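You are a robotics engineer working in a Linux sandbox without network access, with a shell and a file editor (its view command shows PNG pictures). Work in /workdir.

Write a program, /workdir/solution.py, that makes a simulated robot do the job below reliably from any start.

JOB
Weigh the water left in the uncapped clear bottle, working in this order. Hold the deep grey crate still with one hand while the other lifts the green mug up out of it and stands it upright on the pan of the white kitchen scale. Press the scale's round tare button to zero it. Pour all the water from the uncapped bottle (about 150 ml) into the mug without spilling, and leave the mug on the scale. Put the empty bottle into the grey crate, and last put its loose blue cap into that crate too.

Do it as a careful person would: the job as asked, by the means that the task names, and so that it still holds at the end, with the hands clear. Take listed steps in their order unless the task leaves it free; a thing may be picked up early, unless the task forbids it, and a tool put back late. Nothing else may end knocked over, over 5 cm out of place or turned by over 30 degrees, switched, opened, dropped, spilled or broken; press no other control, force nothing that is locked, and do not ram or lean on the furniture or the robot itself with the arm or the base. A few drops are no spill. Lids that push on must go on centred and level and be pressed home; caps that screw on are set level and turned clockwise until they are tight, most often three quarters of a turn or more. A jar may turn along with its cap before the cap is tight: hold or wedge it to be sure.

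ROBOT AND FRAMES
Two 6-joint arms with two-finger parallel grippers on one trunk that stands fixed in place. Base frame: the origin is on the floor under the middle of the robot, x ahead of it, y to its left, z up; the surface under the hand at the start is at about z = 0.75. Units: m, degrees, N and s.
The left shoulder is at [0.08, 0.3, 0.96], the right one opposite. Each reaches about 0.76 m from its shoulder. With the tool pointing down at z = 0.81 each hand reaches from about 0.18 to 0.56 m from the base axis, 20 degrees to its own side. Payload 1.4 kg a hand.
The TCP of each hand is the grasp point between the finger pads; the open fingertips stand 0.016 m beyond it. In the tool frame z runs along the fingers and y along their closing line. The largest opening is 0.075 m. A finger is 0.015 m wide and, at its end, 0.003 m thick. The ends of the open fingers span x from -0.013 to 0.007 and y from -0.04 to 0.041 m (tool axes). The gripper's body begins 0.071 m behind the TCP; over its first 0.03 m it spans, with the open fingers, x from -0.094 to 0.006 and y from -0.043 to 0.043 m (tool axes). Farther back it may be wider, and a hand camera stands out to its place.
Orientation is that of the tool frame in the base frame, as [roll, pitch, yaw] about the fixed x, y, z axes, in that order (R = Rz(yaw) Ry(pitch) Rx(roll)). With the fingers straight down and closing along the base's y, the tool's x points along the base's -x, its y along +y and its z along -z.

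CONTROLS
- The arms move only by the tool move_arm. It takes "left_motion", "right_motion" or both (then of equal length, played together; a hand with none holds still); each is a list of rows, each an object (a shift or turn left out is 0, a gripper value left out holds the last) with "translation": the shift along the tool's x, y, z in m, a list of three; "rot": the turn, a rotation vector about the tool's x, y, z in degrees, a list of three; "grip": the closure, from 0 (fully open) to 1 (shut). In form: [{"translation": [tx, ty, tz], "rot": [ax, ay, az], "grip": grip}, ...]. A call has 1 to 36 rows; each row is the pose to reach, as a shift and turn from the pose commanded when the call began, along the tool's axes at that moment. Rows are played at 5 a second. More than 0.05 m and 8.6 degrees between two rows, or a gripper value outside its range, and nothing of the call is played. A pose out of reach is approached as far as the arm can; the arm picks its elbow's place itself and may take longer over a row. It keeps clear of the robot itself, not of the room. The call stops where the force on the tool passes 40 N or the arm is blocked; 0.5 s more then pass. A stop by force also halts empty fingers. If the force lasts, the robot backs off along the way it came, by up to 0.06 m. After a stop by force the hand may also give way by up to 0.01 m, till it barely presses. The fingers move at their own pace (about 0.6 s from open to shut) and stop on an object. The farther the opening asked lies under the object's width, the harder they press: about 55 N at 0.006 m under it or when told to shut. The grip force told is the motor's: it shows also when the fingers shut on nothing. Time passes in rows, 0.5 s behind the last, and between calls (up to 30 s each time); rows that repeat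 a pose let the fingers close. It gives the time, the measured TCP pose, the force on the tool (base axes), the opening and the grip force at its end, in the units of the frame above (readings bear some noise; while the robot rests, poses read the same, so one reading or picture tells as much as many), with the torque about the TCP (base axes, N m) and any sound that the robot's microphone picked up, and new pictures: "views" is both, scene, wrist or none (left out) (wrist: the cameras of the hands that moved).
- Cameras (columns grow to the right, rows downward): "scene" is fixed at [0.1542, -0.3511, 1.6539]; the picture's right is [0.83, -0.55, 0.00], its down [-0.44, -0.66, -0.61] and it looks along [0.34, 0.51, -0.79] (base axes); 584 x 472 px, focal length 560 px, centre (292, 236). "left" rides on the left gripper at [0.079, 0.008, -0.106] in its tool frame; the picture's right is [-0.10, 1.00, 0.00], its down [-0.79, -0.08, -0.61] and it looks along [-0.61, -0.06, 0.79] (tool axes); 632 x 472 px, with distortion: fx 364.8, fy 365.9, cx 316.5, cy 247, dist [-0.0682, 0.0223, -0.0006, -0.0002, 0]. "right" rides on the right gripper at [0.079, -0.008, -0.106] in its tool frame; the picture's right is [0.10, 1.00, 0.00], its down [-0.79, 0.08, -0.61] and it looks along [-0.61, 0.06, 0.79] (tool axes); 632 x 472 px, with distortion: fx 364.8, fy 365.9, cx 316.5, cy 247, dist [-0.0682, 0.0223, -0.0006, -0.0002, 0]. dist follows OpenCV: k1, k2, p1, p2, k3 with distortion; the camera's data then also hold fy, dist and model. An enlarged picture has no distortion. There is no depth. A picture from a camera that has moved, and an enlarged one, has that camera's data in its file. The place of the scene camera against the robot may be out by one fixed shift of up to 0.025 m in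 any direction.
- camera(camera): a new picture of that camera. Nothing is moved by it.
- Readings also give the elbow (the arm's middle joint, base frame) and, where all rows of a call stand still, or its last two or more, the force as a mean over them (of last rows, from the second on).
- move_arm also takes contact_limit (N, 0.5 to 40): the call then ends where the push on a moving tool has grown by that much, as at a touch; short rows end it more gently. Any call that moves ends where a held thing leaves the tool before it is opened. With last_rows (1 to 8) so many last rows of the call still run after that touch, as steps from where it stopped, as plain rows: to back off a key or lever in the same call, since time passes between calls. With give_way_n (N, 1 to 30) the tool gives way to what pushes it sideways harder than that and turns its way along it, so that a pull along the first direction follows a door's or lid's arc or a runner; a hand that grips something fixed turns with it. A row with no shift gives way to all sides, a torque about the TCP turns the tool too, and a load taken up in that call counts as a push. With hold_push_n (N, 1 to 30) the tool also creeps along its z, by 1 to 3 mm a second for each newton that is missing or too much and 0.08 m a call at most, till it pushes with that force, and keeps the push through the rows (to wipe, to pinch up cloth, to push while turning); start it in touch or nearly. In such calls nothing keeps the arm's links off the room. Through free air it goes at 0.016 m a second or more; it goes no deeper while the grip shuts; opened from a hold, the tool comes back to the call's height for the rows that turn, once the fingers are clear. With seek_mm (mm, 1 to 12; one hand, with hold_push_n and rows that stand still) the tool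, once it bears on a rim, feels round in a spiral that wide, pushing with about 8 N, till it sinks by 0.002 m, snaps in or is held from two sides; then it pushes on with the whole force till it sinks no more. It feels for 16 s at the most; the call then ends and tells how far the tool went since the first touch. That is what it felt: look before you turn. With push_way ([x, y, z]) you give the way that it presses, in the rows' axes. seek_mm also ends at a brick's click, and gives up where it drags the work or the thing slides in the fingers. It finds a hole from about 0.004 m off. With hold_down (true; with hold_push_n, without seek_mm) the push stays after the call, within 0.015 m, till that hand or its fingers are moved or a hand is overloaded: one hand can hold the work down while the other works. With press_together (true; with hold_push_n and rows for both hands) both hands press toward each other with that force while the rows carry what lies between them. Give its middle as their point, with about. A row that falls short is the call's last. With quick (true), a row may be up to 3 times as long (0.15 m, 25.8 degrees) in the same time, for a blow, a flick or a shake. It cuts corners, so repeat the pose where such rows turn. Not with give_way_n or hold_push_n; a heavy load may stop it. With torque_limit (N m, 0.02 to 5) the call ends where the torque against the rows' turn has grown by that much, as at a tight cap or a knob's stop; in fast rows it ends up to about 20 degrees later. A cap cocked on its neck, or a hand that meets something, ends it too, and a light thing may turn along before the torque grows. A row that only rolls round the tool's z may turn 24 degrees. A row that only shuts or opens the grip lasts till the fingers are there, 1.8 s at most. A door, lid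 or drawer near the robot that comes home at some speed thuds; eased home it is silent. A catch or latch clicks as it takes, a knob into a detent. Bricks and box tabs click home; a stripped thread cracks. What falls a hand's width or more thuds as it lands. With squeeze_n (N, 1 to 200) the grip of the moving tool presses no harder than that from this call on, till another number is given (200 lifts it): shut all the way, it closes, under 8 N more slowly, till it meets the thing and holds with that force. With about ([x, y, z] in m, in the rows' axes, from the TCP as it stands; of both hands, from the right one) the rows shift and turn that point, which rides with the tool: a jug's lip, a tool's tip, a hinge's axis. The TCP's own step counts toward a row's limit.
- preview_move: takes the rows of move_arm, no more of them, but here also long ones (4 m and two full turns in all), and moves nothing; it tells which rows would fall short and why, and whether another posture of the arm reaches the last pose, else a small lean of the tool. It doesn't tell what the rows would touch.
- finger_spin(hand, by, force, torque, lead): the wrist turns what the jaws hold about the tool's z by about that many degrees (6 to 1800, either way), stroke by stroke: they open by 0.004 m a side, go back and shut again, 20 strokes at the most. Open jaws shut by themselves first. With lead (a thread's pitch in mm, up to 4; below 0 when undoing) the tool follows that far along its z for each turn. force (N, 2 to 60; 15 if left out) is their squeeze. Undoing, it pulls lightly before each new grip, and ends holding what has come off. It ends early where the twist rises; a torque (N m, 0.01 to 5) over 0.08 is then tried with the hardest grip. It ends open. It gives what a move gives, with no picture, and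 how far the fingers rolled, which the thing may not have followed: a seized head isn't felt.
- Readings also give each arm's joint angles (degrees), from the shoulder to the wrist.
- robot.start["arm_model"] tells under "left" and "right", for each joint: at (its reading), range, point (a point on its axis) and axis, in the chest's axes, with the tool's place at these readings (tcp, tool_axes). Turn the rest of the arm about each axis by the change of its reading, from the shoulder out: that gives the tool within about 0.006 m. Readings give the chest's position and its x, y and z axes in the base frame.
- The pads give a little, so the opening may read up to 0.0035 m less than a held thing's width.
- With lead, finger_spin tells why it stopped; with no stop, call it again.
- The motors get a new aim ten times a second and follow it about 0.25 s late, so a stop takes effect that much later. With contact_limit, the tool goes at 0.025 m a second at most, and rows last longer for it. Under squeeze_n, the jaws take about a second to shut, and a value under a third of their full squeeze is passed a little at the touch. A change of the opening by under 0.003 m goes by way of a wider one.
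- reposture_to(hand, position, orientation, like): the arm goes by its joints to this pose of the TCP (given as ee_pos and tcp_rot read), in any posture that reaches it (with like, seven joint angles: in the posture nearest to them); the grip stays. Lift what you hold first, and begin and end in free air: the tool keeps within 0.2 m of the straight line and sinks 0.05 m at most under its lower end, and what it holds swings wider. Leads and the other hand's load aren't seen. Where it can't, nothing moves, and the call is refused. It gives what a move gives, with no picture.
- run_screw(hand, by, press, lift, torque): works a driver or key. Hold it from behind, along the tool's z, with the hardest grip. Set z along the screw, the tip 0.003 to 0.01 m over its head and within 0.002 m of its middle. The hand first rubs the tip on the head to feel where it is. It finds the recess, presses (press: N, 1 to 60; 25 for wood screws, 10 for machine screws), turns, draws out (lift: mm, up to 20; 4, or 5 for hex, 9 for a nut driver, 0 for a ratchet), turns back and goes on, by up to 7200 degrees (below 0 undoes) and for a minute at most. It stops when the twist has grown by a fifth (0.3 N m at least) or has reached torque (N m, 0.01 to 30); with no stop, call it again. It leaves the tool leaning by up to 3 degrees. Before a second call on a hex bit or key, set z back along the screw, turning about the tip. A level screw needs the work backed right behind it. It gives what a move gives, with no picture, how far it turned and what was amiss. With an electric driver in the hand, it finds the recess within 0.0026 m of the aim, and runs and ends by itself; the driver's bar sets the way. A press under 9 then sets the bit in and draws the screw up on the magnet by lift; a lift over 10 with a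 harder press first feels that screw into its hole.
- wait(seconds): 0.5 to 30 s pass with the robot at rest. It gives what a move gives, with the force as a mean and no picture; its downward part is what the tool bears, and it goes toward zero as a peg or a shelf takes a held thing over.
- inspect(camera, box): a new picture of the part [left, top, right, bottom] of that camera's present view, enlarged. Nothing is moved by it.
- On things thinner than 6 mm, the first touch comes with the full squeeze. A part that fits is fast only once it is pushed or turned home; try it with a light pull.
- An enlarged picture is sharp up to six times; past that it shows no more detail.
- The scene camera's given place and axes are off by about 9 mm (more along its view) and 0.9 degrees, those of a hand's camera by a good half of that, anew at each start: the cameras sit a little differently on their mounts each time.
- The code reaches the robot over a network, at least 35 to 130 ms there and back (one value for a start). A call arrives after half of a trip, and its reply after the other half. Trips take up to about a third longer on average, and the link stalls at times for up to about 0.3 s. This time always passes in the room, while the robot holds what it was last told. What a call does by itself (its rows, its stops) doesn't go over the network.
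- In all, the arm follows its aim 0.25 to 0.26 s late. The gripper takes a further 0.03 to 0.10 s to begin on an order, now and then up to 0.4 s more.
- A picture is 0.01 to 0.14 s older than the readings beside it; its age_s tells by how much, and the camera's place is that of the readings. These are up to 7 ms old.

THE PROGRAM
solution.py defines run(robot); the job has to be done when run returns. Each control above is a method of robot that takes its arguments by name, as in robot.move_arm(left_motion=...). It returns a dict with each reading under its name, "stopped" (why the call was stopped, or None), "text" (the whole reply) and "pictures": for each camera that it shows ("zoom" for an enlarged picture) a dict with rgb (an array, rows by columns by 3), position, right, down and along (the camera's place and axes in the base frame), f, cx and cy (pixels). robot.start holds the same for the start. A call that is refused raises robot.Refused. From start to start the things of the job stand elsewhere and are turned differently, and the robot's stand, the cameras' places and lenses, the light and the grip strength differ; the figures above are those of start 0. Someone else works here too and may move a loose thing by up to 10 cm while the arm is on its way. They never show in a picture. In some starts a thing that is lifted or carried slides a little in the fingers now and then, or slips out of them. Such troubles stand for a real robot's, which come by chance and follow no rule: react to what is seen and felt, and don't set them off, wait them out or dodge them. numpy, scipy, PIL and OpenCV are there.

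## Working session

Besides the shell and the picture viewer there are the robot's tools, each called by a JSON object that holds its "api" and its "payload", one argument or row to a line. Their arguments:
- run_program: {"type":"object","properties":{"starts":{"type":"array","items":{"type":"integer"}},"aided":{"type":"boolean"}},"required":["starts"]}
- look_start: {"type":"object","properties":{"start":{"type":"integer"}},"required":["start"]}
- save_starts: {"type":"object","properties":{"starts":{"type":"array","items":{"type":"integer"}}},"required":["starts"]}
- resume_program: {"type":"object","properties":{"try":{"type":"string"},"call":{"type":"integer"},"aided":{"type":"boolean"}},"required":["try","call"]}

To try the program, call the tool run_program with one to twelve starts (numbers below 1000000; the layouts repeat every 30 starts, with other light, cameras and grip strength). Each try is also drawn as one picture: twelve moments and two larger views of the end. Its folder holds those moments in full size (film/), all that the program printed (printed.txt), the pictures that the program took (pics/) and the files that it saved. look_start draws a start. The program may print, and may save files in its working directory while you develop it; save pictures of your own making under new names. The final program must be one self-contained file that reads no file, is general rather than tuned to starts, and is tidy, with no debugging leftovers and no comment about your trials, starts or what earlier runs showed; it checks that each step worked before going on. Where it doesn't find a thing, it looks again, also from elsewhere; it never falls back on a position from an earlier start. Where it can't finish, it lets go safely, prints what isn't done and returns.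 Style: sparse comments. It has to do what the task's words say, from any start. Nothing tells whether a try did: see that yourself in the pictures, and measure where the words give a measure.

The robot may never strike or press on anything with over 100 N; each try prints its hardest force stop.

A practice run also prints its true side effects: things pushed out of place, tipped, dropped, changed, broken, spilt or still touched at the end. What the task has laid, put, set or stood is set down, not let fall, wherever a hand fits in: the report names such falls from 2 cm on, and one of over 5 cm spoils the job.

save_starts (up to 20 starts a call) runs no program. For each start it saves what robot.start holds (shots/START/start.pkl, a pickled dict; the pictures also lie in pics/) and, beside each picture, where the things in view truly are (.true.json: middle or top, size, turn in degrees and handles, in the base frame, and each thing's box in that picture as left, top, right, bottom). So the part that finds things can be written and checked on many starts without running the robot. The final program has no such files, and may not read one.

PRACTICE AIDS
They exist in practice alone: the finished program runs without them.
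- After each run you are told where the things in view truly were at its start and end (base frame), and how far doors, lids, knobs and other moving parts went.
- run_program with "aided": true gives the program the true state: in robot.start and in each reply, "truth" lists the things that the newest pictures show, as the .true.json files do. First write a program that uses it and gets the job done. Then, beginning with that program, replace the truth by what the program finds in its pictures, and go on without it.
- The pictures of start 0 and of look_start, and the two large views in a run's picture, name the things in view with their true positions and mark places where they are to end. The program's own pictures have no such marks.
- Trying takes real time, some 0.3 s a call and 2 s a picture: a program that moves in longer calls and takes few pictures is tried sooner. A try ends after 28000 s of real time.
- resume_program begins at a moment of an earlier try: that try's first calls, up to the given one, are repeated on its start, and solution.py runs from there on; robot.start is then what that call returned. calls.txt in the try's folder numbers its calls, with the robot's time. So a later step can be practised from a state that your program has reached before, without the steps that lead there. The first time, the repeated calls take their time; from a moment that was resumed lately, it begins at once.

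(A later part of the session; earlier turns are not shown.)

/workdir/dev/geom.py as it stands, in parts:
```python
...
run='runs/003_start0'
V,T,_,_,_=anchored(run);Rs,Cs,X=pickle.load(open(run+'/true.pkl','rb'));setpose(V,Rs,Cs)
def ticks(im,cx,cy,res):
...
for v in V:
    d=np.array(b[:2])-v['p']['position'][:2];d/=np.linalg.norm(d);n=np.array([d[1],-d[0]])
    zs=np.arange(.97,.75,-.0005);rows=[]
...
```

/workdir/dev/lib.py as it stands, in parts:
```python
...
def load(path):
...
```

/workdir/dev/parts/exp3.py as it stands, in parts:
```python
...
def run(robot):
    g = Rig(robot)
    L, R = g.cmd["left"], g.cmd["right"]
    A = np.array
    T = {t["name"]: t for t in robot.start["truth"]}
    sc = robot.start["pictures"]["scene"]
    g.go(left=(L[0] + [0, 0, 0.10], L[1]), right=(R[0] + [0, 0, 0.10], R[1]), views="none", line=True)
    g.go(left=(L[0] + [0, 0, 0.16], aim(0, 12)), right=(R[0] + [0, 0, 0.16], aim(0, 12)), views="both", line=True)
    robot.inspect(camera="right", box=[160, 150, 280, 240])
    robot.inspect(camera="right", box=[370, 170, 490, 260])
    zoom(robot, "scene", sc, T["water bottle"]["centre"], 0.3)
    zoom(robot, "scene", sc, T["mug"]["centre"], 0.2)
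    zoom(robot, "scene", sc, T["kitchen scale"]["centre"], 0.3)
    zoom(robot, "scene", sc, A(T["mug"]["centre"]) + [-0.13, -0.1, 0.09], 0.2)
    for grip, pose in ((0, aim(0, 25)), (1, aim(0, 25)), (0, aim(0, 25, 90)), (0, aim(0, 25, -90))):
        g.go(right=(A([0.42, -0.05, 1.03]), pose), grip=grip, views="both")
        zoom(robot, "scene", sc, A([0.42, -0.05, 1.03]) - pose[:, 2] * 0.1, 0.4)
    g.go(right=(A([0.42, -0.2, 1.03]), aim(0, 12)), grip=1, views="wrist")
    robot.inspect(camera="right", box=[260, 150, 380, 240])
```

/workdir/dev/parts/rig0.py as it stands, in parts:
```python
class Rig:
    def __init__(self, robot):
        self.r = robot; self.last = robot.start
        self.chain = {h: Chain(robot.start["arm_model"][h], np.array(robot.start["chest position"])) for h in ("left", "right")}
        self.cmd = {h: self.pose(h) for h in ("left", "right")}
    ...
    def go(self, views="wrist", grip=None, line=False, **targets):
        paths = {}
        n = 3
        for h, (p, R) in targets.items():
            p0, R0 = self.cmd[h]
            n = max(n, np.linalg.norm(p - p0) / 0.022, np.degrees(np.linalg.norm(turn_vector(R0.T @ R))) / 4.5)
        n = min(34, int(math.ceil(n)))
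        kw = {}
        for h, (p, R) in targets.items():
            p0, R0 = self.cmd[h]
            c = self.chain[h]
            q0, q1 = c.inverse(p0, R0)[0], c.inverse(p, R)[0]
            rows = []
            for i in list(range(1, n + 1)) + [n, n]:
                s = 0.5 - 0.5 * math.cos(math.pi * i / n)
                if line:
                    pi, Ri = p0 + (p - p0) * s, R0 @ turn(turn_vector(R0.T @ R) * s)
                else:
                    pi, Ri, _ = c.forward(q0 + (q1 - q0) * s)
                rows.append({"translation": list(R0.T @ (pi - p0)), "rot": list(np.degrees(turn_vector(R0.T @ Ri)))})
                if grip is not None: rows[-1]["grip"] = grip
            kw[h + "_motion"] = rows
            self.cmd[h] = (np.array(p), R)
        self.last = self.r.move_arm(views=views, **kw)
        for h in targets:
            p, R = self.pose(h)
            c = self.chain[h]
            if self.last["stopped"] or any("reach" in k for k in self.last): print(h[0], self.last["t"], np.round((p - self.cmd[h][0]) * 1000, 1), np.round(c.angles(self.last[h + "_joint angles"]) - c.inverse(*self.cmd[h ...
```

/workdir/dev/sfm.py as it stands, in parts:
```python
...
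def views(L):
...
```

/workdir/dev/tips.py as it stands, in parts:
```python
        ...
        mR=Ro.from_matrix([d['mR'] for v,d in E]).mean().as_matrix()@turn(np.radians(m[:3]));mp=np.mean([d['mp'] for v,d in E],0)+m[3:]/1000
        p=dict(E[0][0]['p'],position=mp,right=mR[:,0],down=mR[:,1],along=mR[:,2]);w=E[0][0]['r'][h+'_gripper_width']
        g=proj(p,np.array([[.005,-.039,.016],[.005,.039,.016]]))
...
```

View /workdir/dev/a.png

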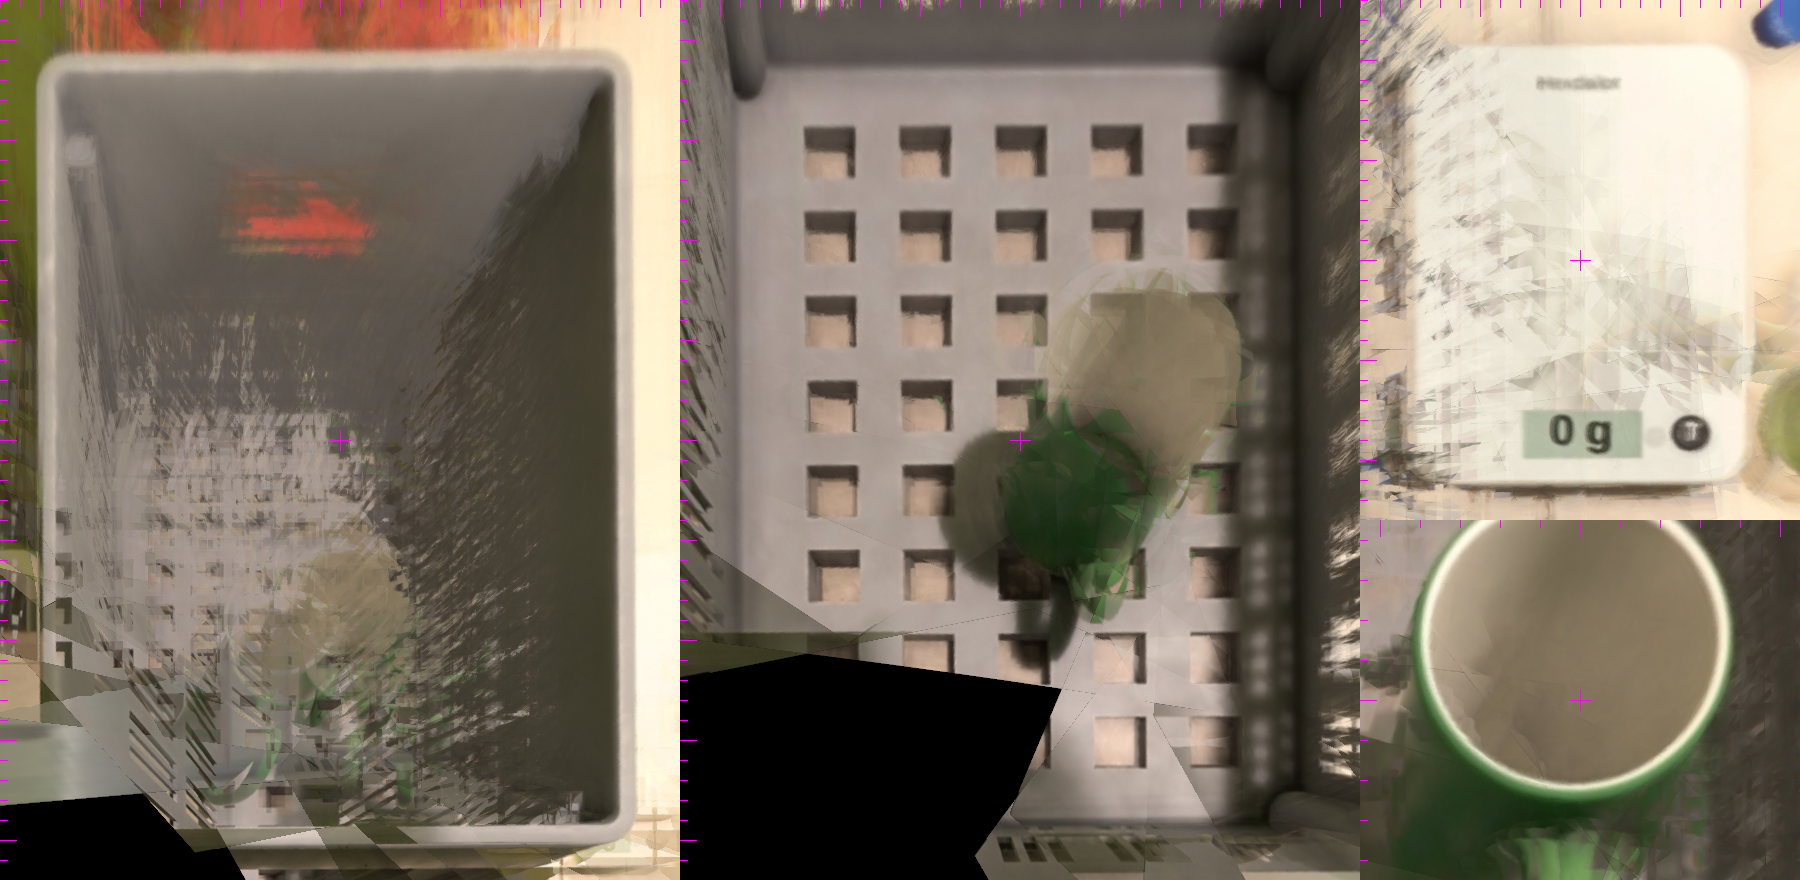

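View /workdir/dev/b.png

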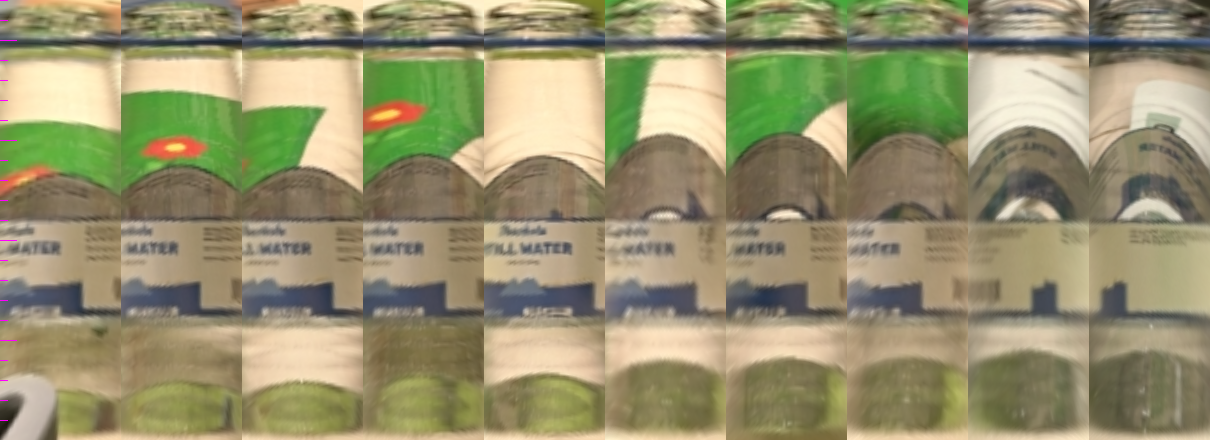

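```bash
cd /workdir; mkdir -p src; cat > src/a_core.py <<'E'
"""Weighs the water of a bottle in a mug on a kitchen scale, then clears the bottle and its cap into a crate.

Lengths are in m and angles in degrees. A pose is a pair (position, rotation matrix) in the base frame.
"""
from dataclasses import dataclass, replace
from itertools import combinations, product

import cv2
import numpy as np
from scipy.optimize import least_squares
from scipy.spatial.transform import Rotation

TABLE = 0.75
UP = np.array([0.0, 0.0, 1.0])
OPENING = 0.075

CRATE_HALF, CRATE_HEIGHT, CRATE_FLOOR, CRATE_WALL = np.array([0.2, 0.15]), 0.17, 0.012, 0.013
HOLE_COUNT, HOLE_PITCH, HOLE_SIZE = (8, 5), np.array([0.042, 0.0477]), 0.0255
SCALE_HALF, SCALE_HEIGHT = np.array([0.11, 0.085]), 0.018
PAN = np.array([0.018, 0.0, SCALE_HEIGHT])
BUTTON, BUTTON_RADIUS = np.array([-0.086, -0.055, 0.021]), 0.009
DISPLAY, DISPLAY_HALF = np.array([-0.086, -0.001, SCALE_HEIGHT]), np.array([0.012, 0.0295])
MUG_RADIUS, MUG_HEIGHT = 0.039, 0.095
BOTTLE_RADIUS, BOTTLE_HEIGHT, NECK_RADIUS = 0.032, 0.213, 0.014
LABEL_FOOT, LABEL_TOP, SHOULDER, NECK_FOOT, NECK_RING = 0.062, 0.110, 0.145, 0.19, 0.199
CAP_RADIUS, CAP_HEIGHT = 0.016, 0.013


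class Failure(Exception):
    """A step did not work."""


# ---------------------------------------------------------------- geometry

def vec(*parts):
    return np.stack(np.broadcast_arrays(*parts), -1).astype(float)


def norm(v):
    return np.linalg.norm(v, axis=-1)


def unit(v):
    return v / np.maximum(norm(v), 1e-12)[..., None]


def cos(degrees):
    return np.cos(np.radians(degrees))


def sin(degrees):
    return np.sin(np.radians(degrees))


def bearing(v):
    return np.degrees(np.arctan2(v[..., 1], v[..., 0]))


def wrap(degrees):
    return (degrees + 180) % 360 - 180


def about(axis, degrees):
    k = "xyz".index(axis)
    i, j = (k + 1) % 3, (k + 2) % 3
    m = np.zeros(np.shape(degrees) + (3, 3))
    m[..., k, k] = 1
    m[..., i, i] = m[..., j, j] = cos(degrees)
    m[..., j, i] = sin(degrees)
    m[..., i, j] = -m[..., j, i]
    return m


def turn(degrees):
    return Rotation.from_rotvec(degrees, degrees=True).as_matrix()


def turn_of(matrix):
    return Rotation.from_matrix(matrix).as_rotvec(degrees=True)


def apply(rot, v):
    return np.einsum("...ij,...j->...i", rot, v)


def transposed(rot):
    return np.swapaxes(rot, -1, -2)


def aim(heading, tilt, roll=0.0):
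    """Tool axes with the fingers raised by tilt from straight down, toward heading."""
    return about("z", heading) @ about("y", 180.0 - np.asarray(tilt)) @ about("z", roll)


def grid(*ranges):
    return [g.ravel() for g in np.meshgrid(*ranges, indexing="ij")]


@dataclass
class Thing:
    """Where a thing is: the middle of its underside and its axes, in the base frame or in a hand's."""
    pos: np.ndarray
    rot: np.ndarray
    score: float = 0.0

    @property
    def yaw(self):
        return bearing(self.rot[:, 0])

    @property
    def lean(self):
        return np.degrees(np.arccos(np.clip(self.rot[2, 2], -1, 1)))

    def at(self, local):
        return self.pos + np.asarray(local) @ self.rot.T

    def local(self, points):
        return (points - self.pos) @ self.rot

    def seen_from(self, pos, rot):
        return Thing(rot.T @ (self.pos - pos), rot.T @ self.rot, self.score)

    def carried_to(self, pos, rot):
        return Thing(pos + rot @ self.pos, rot @ self.rot, self.score)


# ---------------------------------------------------------------- arms

class Chain:
    """An arm's nominal kinematics; at zero angles the upper arm stands upright and the rest points ahead."""
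    ZERO = np.array([0, 0, 0, 90, 0, 90, 0])
    JOINTS = [0, 1, 3, 4, 5, 6]

    def __init__(self, model, chest):
        rot, shift, points, axes = np.eye(3), np.zeros(3), [], []
        for point, axis, at, zero in zip(model["point"], model["axis"], model["at"], self.ZERO):
            points.append(rot @ point + shift)
            axes.append(rot @ axis)
            step = turn(np.array(axis) * (zero - at))
            shift, rot = shift + rot @ (point - step @ point), rot @ step
        tcp = rot @ model["tcp"] + shift
        self.base = vec(points[0][0], points[0][1], points[1][2]) + chest
        self.offset = points[1][0] - points[0][0]
        self.upper = points[3][2] - points[1][2]
        self.fore = (points[4] - points[3]) * [1, 0, 1]
        self.link = points[5][0] - points[4][0]
        self.wrist = vec(tcp[2] - points[4][2], 0, points[5][0] - tcp[0])
        self.sign = np.sign([axes[0][2], 1, 1, 1, axes[5][2], axes[6][0]])
        self.low, self.high = np.sort([self.angles(ends) for ends in np.array(model["range"]).T], axis=0)

    def angles(self, readings):
        return (readings - self.ZERO)[self.JOINTS] * self.sign

    def forward(self, q):
        """The tool's pose, and the origin and axes of each link."""
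        swing = about("z", q[..., 0])
        upper, fore, link = (swing @ about("y", q[..., 1:n].sum(-1)) for n in (2, 3, 4))
        shoulder = self.base + swing[..., 0] * self.offset
        elbow = shoulder + upper[..., 2] * self.upper
        hinge = elbow + fore @ self.fore
        rot = link @ about("z", q[..., 4]) @ about("x", q[..., 5]) @ about("y", 90.0)
        pos = hinge + link[..., 0] * self.link - rot @ self.wrist
        return pos, rot, ((shoulder, upper), (elbow, fore), (hinge, link))

    def inverse(self, pos, rot):
        wrist = pos + rot @ self.wrist - self.base
        swing = bearing(wrist)
        local = about("z", -swing) @ rot
        pitch = bearing(vec(local[..., 0, 2], -local[..., 2, 2]))
        hinge = vec(norm(wrist[..., :2]) - self.offset - self.link * cos(pitch), wrist[..., 2] + self.link * sin(pitch))
        upper, fore, span = self.upper, norm(self.fore), norm(hinge)
        at_shoulder, at_elbow = np.degrees(np.arccos(np.clip(
            [(upper ** 2 + span ** 2 - fore ** 2) / (2 * upper * span),
             (upper ** 2 + fore ** 2 - span ** 2) / (2 * upper * fore)], -1, 1)))
        lift = 90 - bearing(hinge) - at_shoulder
        bend = 90 - at_elbow + bearing(self.fore[::2])
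        side = np.degrees(np.arcsin(np.clip(local[..., 1, 2], -1, 1)))
        return vec(swing, lift, bend, pitch - lift - bend, side, bearing(vec(local[..., 1, 1], local[..., 1, 0])))

    def slack(self, q):
        """Degrees left to the nearest joint stop or to a nearly straight elbow."""
        straight = q[..., 2] + 80 - bearing(self.fore[::2])
        return np.minimum(np.minimum(q - self.low, self.high - q).min(-1), straight)


class Arm:
    """An arm's state and the errors between its motor angles and the true places of its hand and camera."""
    # Spread of the errors: joint zeros, camera turn, camera shift, base shift, base tilt.
    SPREAD = np.r_[1.0, 0.5, 0.5, 4.0, 2.5, 2.5, [0.3] * 3, [0.004] * 3, [0.02] * 3, 0.3, 0.6]
    BACKLASH = np.array([0.15, 0.02, 0.02, 0.02, 0.06, 0.02])
    SAG = np.array([[0, 0.28, 0, 0, 0, 0], [0, 0.18, 0.2, 0, 0, 0], [0, 0.05, 0.06, 0.29, 0, 0]])

    def __init__(self, name, start):
        self.name = name
        self.side = 1 if name == "left" else -1
        self.chain = Chain(start["arm_model"][name], np.array(start["chest position"]))
        self.set_errors(np.zeros(len(self.SPREAD)))
        self.q, self.lag, self.trim = None, np.zeros(6), np.zeros(6)
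        self.read(start)
        self.home, self.command = self.q, self.q
        picture = start["pictures"][name]
        axes = Rotation.from_matrix(np.c_[picture["right"], picture["down"], picture["along"]]).as_matrix()
        self.mount = Thing(np.array(picture["position"]), axes).seen_from(*self.chain.forward(self.q)[:2])
        self.load = None

    def set_errors(self, errors):
        self.zeros, self.camera_turn, self.camera_shift = errors[:6], turn(errors[6:9]), errors[9:12]
        self.base_shift, self.base_turn = errors[12:15], turn([errors[15], errors[16], 0])

    def read(self, reply):
        q = self.chain.angles(np.array(reply[self.name + "_joint angles"]))
        if self.q is not None:
            self.lag = np.clip(self.lag + q - self.q, -self.BACKLASH, self.BACKLASH)
        self.q = q
        self.width = reply[self.name + "_gripper_width"]
        self.squeeze = reply[self.name + "_grasp_force"]

    def deviation(self, q):
        return self.zeros + vec(sin(q[..., 1]), cos(q[..., 1:3].sum(-1)), cos(q[..., 1:4].sum(-1))) @ self.SAG

    def frames(self, q):
        """The true frames of the tool and the three long links at motor angles q."""
        pos, rot, links = self.chain.forward(q + self.deviation(q))
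        base = self.chain.base
        return [((p - base) @ self.base_turn.T + base + self.base_shift, self.base_turn @ r)
                for p, r in ((pos, rot), *links)]

    def pose(self, q=None):
        return self.frames(self.q - self.lag if q is None else q)[0]

    def solve(self, pos, rot):
        base = self.chain.base
        q = self.chain.inverse((pos - base - self.base_shift) @ self.base_turn + base, self.base_turn.T @ rot)
        return q - self.deviation(q - self.zeros)

    @property
    def camera(self):
        return Thing(self.mount.pos + self.camera_shift, self.mount.rot @ self.camera_turn)

E
cat > src/b_view.py <<'E'

# ---------------------------------------------------------------- pictures

def hand_parts(width):
    """Corners of the two fingers and the palm in the tool frame."""
    fingers = [[(x, side * (width / 2 + y), z) for x, y, z in (
        (0.006, 0, 0.016), (0.006, 0.003, 0.016), (-0.012, 0, 0.016), (-0.012, 0.003, 0.016),
        (0.007, 0, -0.062), (0.007, 0.032, -0.062), (-0.094, 0, -0.056), (-0.094, 0.032, -0.056))] for side in (-1, 1)]
    palm = list(product((0.006, -0.094), (-0.075, 0.075), (-0.058, -0.08)))
    return [np.array(part) for part in (*fingers, palm)]


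class View:
    """A hand camera's picture with the arm's state at that moment."""

    def __init__(self, picture, arm):
        self.rgb, self.arm, self.q, self.width = picture["rgb"], arm, arm.q - arm.lag, arm.width
        self.focal = np.array([picture["f"], picture.get("fy", picture["f"])])
        self.centre = np.array([picture["cx"], picture["cy"]])
        self.dist = np.array(picture.get("dist", np.zeros(5)), float)
        self.place()

    def place(self):
        self.hand = self.arm.pose(self.q)
        self.camera = self.arm.camera.carried_to(*self.hand)
        self.layers = {}

    def pixels(self, local):
        """Pixels of points given in the camera's frame; far outside the picture if they are not in front of it."""
        depth = np.maximum(local[..., 2], 1e-4)
        x, y = local[..., 0] / depth, local[..., 1] / depth
        k1, k2, p1, p2 = self.dist[:4]
        r2 = np.minimum(x * x + y * y, 2.0)
        gain, skew = 1 + r2 * (k1 + k2 * r2), 2 * np.clip(p1 * y + p2 * x, -0.01, 0.01)
        return vec(x * (gain + skew) + p2 * r2, y * (gain + skew) + p1 * r2) * self.focal + self.centre

    def project(self, points):
        return self.pixels(self.camera.local(points))

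    def rays(self, pixels):
        """Unit directions in the camera's frame."""
        flat = cv2.undistortPoints(((pixels - self.centre) / self.focal)[:, None], np.eye(3), self.dist)[:, 0]
        return unit(vec(flat[:, 0], flat[:, 1], 1))

    def free(self, margin=4):
        """Mask of the pixels that the camera's own hand does not hide."""
        hidden = np.zeros(self.rgb.shape[:2], np.uint8)
        for part in hand_parts(self.width):
            corners = np.clip(self.pixels(self.arm.camera.local(part)), -8000, 8000)
            cv2.fillConvexPoly(hidden, cv2.convexHull(corners.astype(np.int32)), 1)
        return cv2.dilate(hidden, np.ones((2 * margin + 1,) * 2)) == 0

    def layer(self, name):
        """A logarithmic measure of brightness or colour per pixel, NaN where the hand is."""
        if not self.layers:
            colour = np.log(cv2.GaussianBlur(self.rgb.astype(np.float32), (0, 0), 0.6) + 14)
            colour[~self.free()] = np.nan
            r, g, b = np.moveaxis(colour, 2, 0)
            self.layers = {"light": (r + g + b) / 3, "green": g - np.maximum(r, b), "blue": b - np.maximum(r, g - 0.15),
                           "warm": r - b, "lime": g - b}
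        return self.layers[name]

    def sample(self, name, points):
        """A layer's values at a two-dimensional array of points."""
        pixels = np.clip(self.project(points), -99, 9999).astype(np.float32)
        return cv2.remap(self.layer(name), pixels, None, cv2.INTER_LINEAR, borderValue=np.nan)


# ---------------------------------------------------------------- calibration

FINGERTIPS = np.array([[0.005, -0.0396, 0.016], [0.005, 0.0396, 0.016]])


def find_fingertips(views):
    """Pixels of the two open fingertips, which stay dark in all of one camera's pictures."""
    light = np.sort([view.rgb.max(2) for view in views], axis=0)[-2].astype(np.float32)
    tips = []
    for guess in views[0].pixels(views[0].arm.camera.local(FINGERTIPS)).round():
        patch = cv2.resize(cv2.getRectSubPix(light, (121, 121), tuple(guess)), None, fx=4, fy=4)
        dark = patch < (np.percentile(patch[-40:], 8) + np.percentile(patch[:60], 30)) / 2
        _, labels, stats, _ = cv2.connectedComponentsWithStats(dark.astype(np.uint8))
        rows, columns = np.nonzero(labels == 1 + stats[1:, cv2.CC_STAT_AREA].argmax())
        top = rows < rows.min() + 12
        tips.append(guess + (vec(columns[top].mean(), rows[top].mean()) + 0.5) / 4 - 60.5)
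    return np.array(tips)


def match_features(views):
    """For each feature seen in two pictures: their two indices and the two rays."""
    sift = cv2.SIFT_create(1200, contrastThreshold=0.02, enable_precise_upscale=True)
    features = []
    for view in views:
        keys, marks = sift.detectAndCompute(cv2.cvtColor(view.rgb, cv2.COLOR_RGB2GRAY), view.free(28).astype(np.uint8))
        if len(keys) < 10:
            raise Failure("a picture shows too little to calibrate the arms")
        features.append((view.rays(np.array([key.pt for key in keys])), np.sqrt(marks / marks.sum(1, keepdims=True))))
    matches = []
    for a, b in combinations(range(len(views)), 2):
        unlike = 1 - features[a][1] @ features[b][1].T
        best = unlike.argmin(1)
        nearest, second = np.partition(unlike, 1, axis=1)[:, :2].T
        sure = np.nonzero((unlike.argmin(0)[best] == np.arange(len(best))) & (nearest < 0.55 * second))[0]
        matches += [(a, b, features[a][0][i], features[b][0][best[i]]) for i in sure]
    return [np.array(column) for column in zip(*matches)]


def calibrate(arms, views):
    """Fits both arms' errors so that matched rays meet, the table is level and the fingertips are where they show."""
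    first, second, first_rays, second_rays = match_features(views)
    own = [[i for i, view in enumerate(views) if view.arm is arm] for arm in arms]
    tips = [find_fingertips([views[i] for i in indices]) for indices in own]
    angles = np.array([view.q for view in views])
    focal = views[0].focal[0]

    def misfits(x, chosen):
        eyes, axes, extra = np.zeros((len(views), 3)), np.zeros((len(views), 3, 3)), [x]
        for arm, errors, indices, seen in zip(arms, x.reshape(2, -1), own, tips):
            arm.set_errors(errors * arm.SPREAD)
            pos, rot = arm.pose(angles[indices])
            eyes[indices], axes[indices] = pos + rot @ arm.camera.pos, rot @ arm.camera.rot
            extra.append(np.arcsinh((views[indices[0]].pixels(arm.camera.local(FINGERTIPS)) - seen).ravel()) * 4)
            extra.append((arm.pose(arm.home)[0] - arm.chain.forward(arm.home)[0]) / 0.004)
        eye, base = eyes[first[chosen]], eyes[second[chosen]] - eyes[first[chosen]]
        a, b = apply(axes[first[chosen]], first_rays[chosen]), apply(axes[second[chosen]], second_rays[chosen])
        across_a, across_b, normal = np.cross(base, a), np.cross(base, b), np.cross(a, b)
        gap = focal * (across_a * b).sum(1) / np.hypot(norm(across_a), norm(across_b))
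        distance = (across_b * normal).sum(1) / (norm(normal) ** 2 + 1e-12)
        on_table = unit(a * ((TABLE + 0.001 - eye[:, 2]) / np.minimum(a[:, 2], -0.05))[:, None] - base)
        off_table = focal * (np.cross(on_table, b) * unit(across_b)).sum(1) * 0.7
        return gap, off_table, distance, eye + a * distance[:, None], np.concatenate(extra)

    def softened(values, scale):
        return 0.5 * np.sign(values) * np.sqrt(np.log1p((values / scale) ** 2))

    def residuals(x, chosen, flat, scale):
        gap, off_table, _, _, extra = misfits(x, chosen)
        return np.r_[softened(gap, scale), softened(off_table[flat], scale), extra]

    x = np.zeros(2 * len(Arm.SPREAD))
    for gate, scale, level in ((50, 8, False), (15, 3, False), (4, 1, False), (2.5, 1, True), (1.5, 0.5, True)):
        gap, _, distance, points, _ = misfits(x, slice(None))
        chosen = (abs(gap) < gate) & (distance > 0.12) & (distance < 2)
        if chosen.sum() < 300:
            raise Failure("the pictures have too little in common to calibrate the arms")
        flat = table_points(points[chosen]) & level
        x = least_squares(residuals, x, args=(chosen, flat, scale), max_nfev=15).x
    misfits(x, chosen)
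    for view in views:
        view.place()
    return x


def table_points(points):
    """Marks the points of the best-filled nearly level plane near the table's height."""
    slope_x, slope_y = grid(np.arange(-0.04, 0.041, 0.002), np.arange(-0.03, 0.031, 0.003))
    heights = points[:, 2] - np.outer(slope_x, points[:, 0] - 0.5) - np.outer(slope_y, points[:, 1])
    levels = np.arange(TABLE - 0.025, TABLE + 0.025, 0.001)
    counts = np.array([np.convolve(np.histogram(row, levels)[0], [1, 2, 1], "same") for row in heights])
    plane, level = np.unravel_index(counts.argmax(), counts.shape)
    return abs(heights[plane] - levels[level] - 0.0005) < 0.0025

E
cat > dev/off.py <<'E'
import sys,time,warnings
from dev.lib import *
warnings.simplefilter('ignore')
for _f in sorted(glob.glob('/workdir/src/[a-y]*.py')): exec(compile(open(_f).read(),_f,'exec'))
def replay(run):
    L=load(run);s=L[0][2];arms=[Arm(h,s) for h in('left','right')];V=[];last=None
    for i,(n,k,r) in enumerate(L):
        if 't' in r and 'left_joint angles' in r:
            for a in arms: a.read(r)
        for c,p in (r.get('pictures') or {}).items():
            c2=k.get('camera') if c=='zoom' else c
            if c2!='scene':
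                v=View(p,arms[c2=='right']);v.i=i;v.zoom=c=='zoom';v.reply=r;V.append(v)
    return L,arms,V
def fmt(x): return [np.round(k*Arm.SPREAD*([1]*9+[1000]*6+[1,1]),1) for k in x.reshape(2,-1)]
E
cat > dev/t2.py <<'E'
from dev.off import *
for run in sys.argv[1:]:
    L,arms,V=replay(run);V=[v for v in V if v.i>0];rng=np.random.default_rng(0)
    Rs,Cs,_=pickle.load(open(run+'/true.pkl','rb'))
    for n in (12,8,8,8,6):
        ids=rng.choice(np.arange(3,33),n,replace=False);t=time.time()
        for a in arms: a.set_errors(np.zeros(17))
        x=calibrate(arms,[v for v in V if v.i in ids]);t=time.time()-t
        for v in V: v.place()
        E=np.array([np.r_[(v.camera.pos-C)*1000,turn_of(v.camera.rot@R.T)] for v,R,C in zip(V,Rs,Cs)])
        s=np.array([v.arm.side>0 for v in V])
        print(n,round(t,1),'L',np.round(E[s].mean(0),1),'R',np.round(E[~s].mean(0),1),'sd',np.round(E[s].std(0),2))
    print(*fmt(x),sep='\n')
E
python3 dev/t2.py runs/003_start0 runs/003_start3 runs/003_start4
```

```text
12 8.6 L [ 6.8 -0.4 -4.5 -0.6  0.7  0.1] R [ 0.7  1.9  2.5 -0.3  0.7  0.3] sd [0.74 0.46 1.74 0.08 0.07 0.06]
8 4.0 L [ 2.5 -0.8 -3.8 -0.2  0.2 -0.2] R [ 0.9  1.  -1.9 -0.2  0.2 -0.1] sd [0.81 0.59 0.9  0.09 0.08 0.06]
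8 4.1 L [ 0.3 -3.7  0.6  0.5 -0.3 -0.2] R [-2.1 -1.1 -3.6  0.6 -0.3 -0.2] sd [0.63 0.72 0.7  0.15 0.07 0.07]
8 3.4 L [ 2.4 -2.5 -4.9 -0.1  0.1 -0.2] R [ 0.9  1.3 -2.5  0.   0.2  0.1] sd [0.81 0.73 0.43 0.08 0.08 0.07]
6 3.5 L [ 5.9 -0.8  1.5 -0.2  0.7 -0. ] R [ 4.8  0.9  2.4 -0.3  0.8 -0.2] sd [0.75 0.38 1.43 0.08 0.1  0.08]
[-0.5  0.3 -0.2 -0.8  2.3  1.4  0.4  0.   0.3 -7.9  1.7  5.9 -2.5 -3.9  5.5 -0.2  0.3]
[ 0.2  0.6  0.3 -2.2  0.1  0.4  0.1  0.4 -0.1  0.8 -5.8 -3.3 -5.1 -1.5  8.4 -0.3  0.2]
12 8.1 L [14.3  5.  -0.7 -0.   0.1 -1.2] R [-1.7  2.5 -0.7  0.2  0.1 -1.1] sd [1.69 1.39 0.79 0.1  0.07 0.08]
8 4.4 L [15.1  4.   3.8  0.4  0.7 -0.8] R [ 0.6  1.3  2.5  0.4  0.8 -1. ] sd [1.22 1.   1.47 0.12 0.07 0.07]
8 4.5 L [12.6  4.8 -8.4  0.  -0.1 -1.4] R [-5.8  3.6 -4.   0.1 -0.1 -1.1] sd [1.78 1.53 0.58 0.18 0.1  0.08]
8 3.9 L [13.2  7.6 -3.2 -0.3  0.3 -1.4] R [-3.6  4.5  2.6 -0.3  0.3 -1.1] sd [1.77 1.69 1.18 0.09 0.09 0.08]
6 3.5 L [13.1  6.2 -2.7  0.1  0.4 -2. ] R [ 3.   3.5 -2.5  0.1  0.6 -1.2] sd [2.33 2.09 0.71 0.12 0.12 0.09]
[-0.4 -0.1  0.1 -1.   0.5 -3.3  0.1  0.4 -0.1  1.3 -0.6 -4.6 -3.   3.2 -3.3 -0.  -0. ]
[ -0.1   0.2   0.7  -5.7   0.6   2.   -0.3   0.4  -0.4  -5.3   0.9   6.3 -17.2  -2.4   4.   -0.1  -0. ]
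12 7.9 L [ 2.8 -0.5 -1.   0.   0.  -0.4] R [ 0.2 -1.9 -2.8  0.2  0.1 -0.1] sd [0.93 0.53 0.58 0.07 0.08 0.07]
8 4.7 L [  3.7   4.2 -11.4  -0.3   0.1  -0.4] R [  1.4  -3.3 -12.6  -0.3   0.   -0.2] sd [1.23 0.7  0.62 0.1  0.09 0.07]
8 3.5 L [ 4.6 -0.9 -2.2 -0.   0.3 -0.7] R [ 1.  -0.8  0.9  0.1  0.5  0.1] sd [1.26 1.33 0.7  0.18 0.08 0.07]
8 3.6 L [ 6.3 -1.8 -1.9 -0.2  0.7 -0.3] R [ 4.2  0.2  3.9 -0.   0.9  0.1] sd [1.29 0.68 0.76 0.08 0.08 0.08]
6 3.6 L [ 3.3 -0.4  0.2 -0.5  0.2 -0.5] R [ 4.   0.4  4.9 -0.1  0.9  0.4] sd [1.08 1.09 0.73 0.13 0.14 0.13]
[ 0.3 -0.5 -0.2  6.2 -1.2  1.4  0.   0.3 -0.4  5.5 -4.3 -6.6 25.5  1.1 -7.2 -0.3  0.1]
[ 0.4  0.8  0.5  2.3  0.8  0.7 -0.2 -0.   0.4 -0.6  3.8 -3.5 13.  -4.5  7.2 -0.4 -0.3]
```

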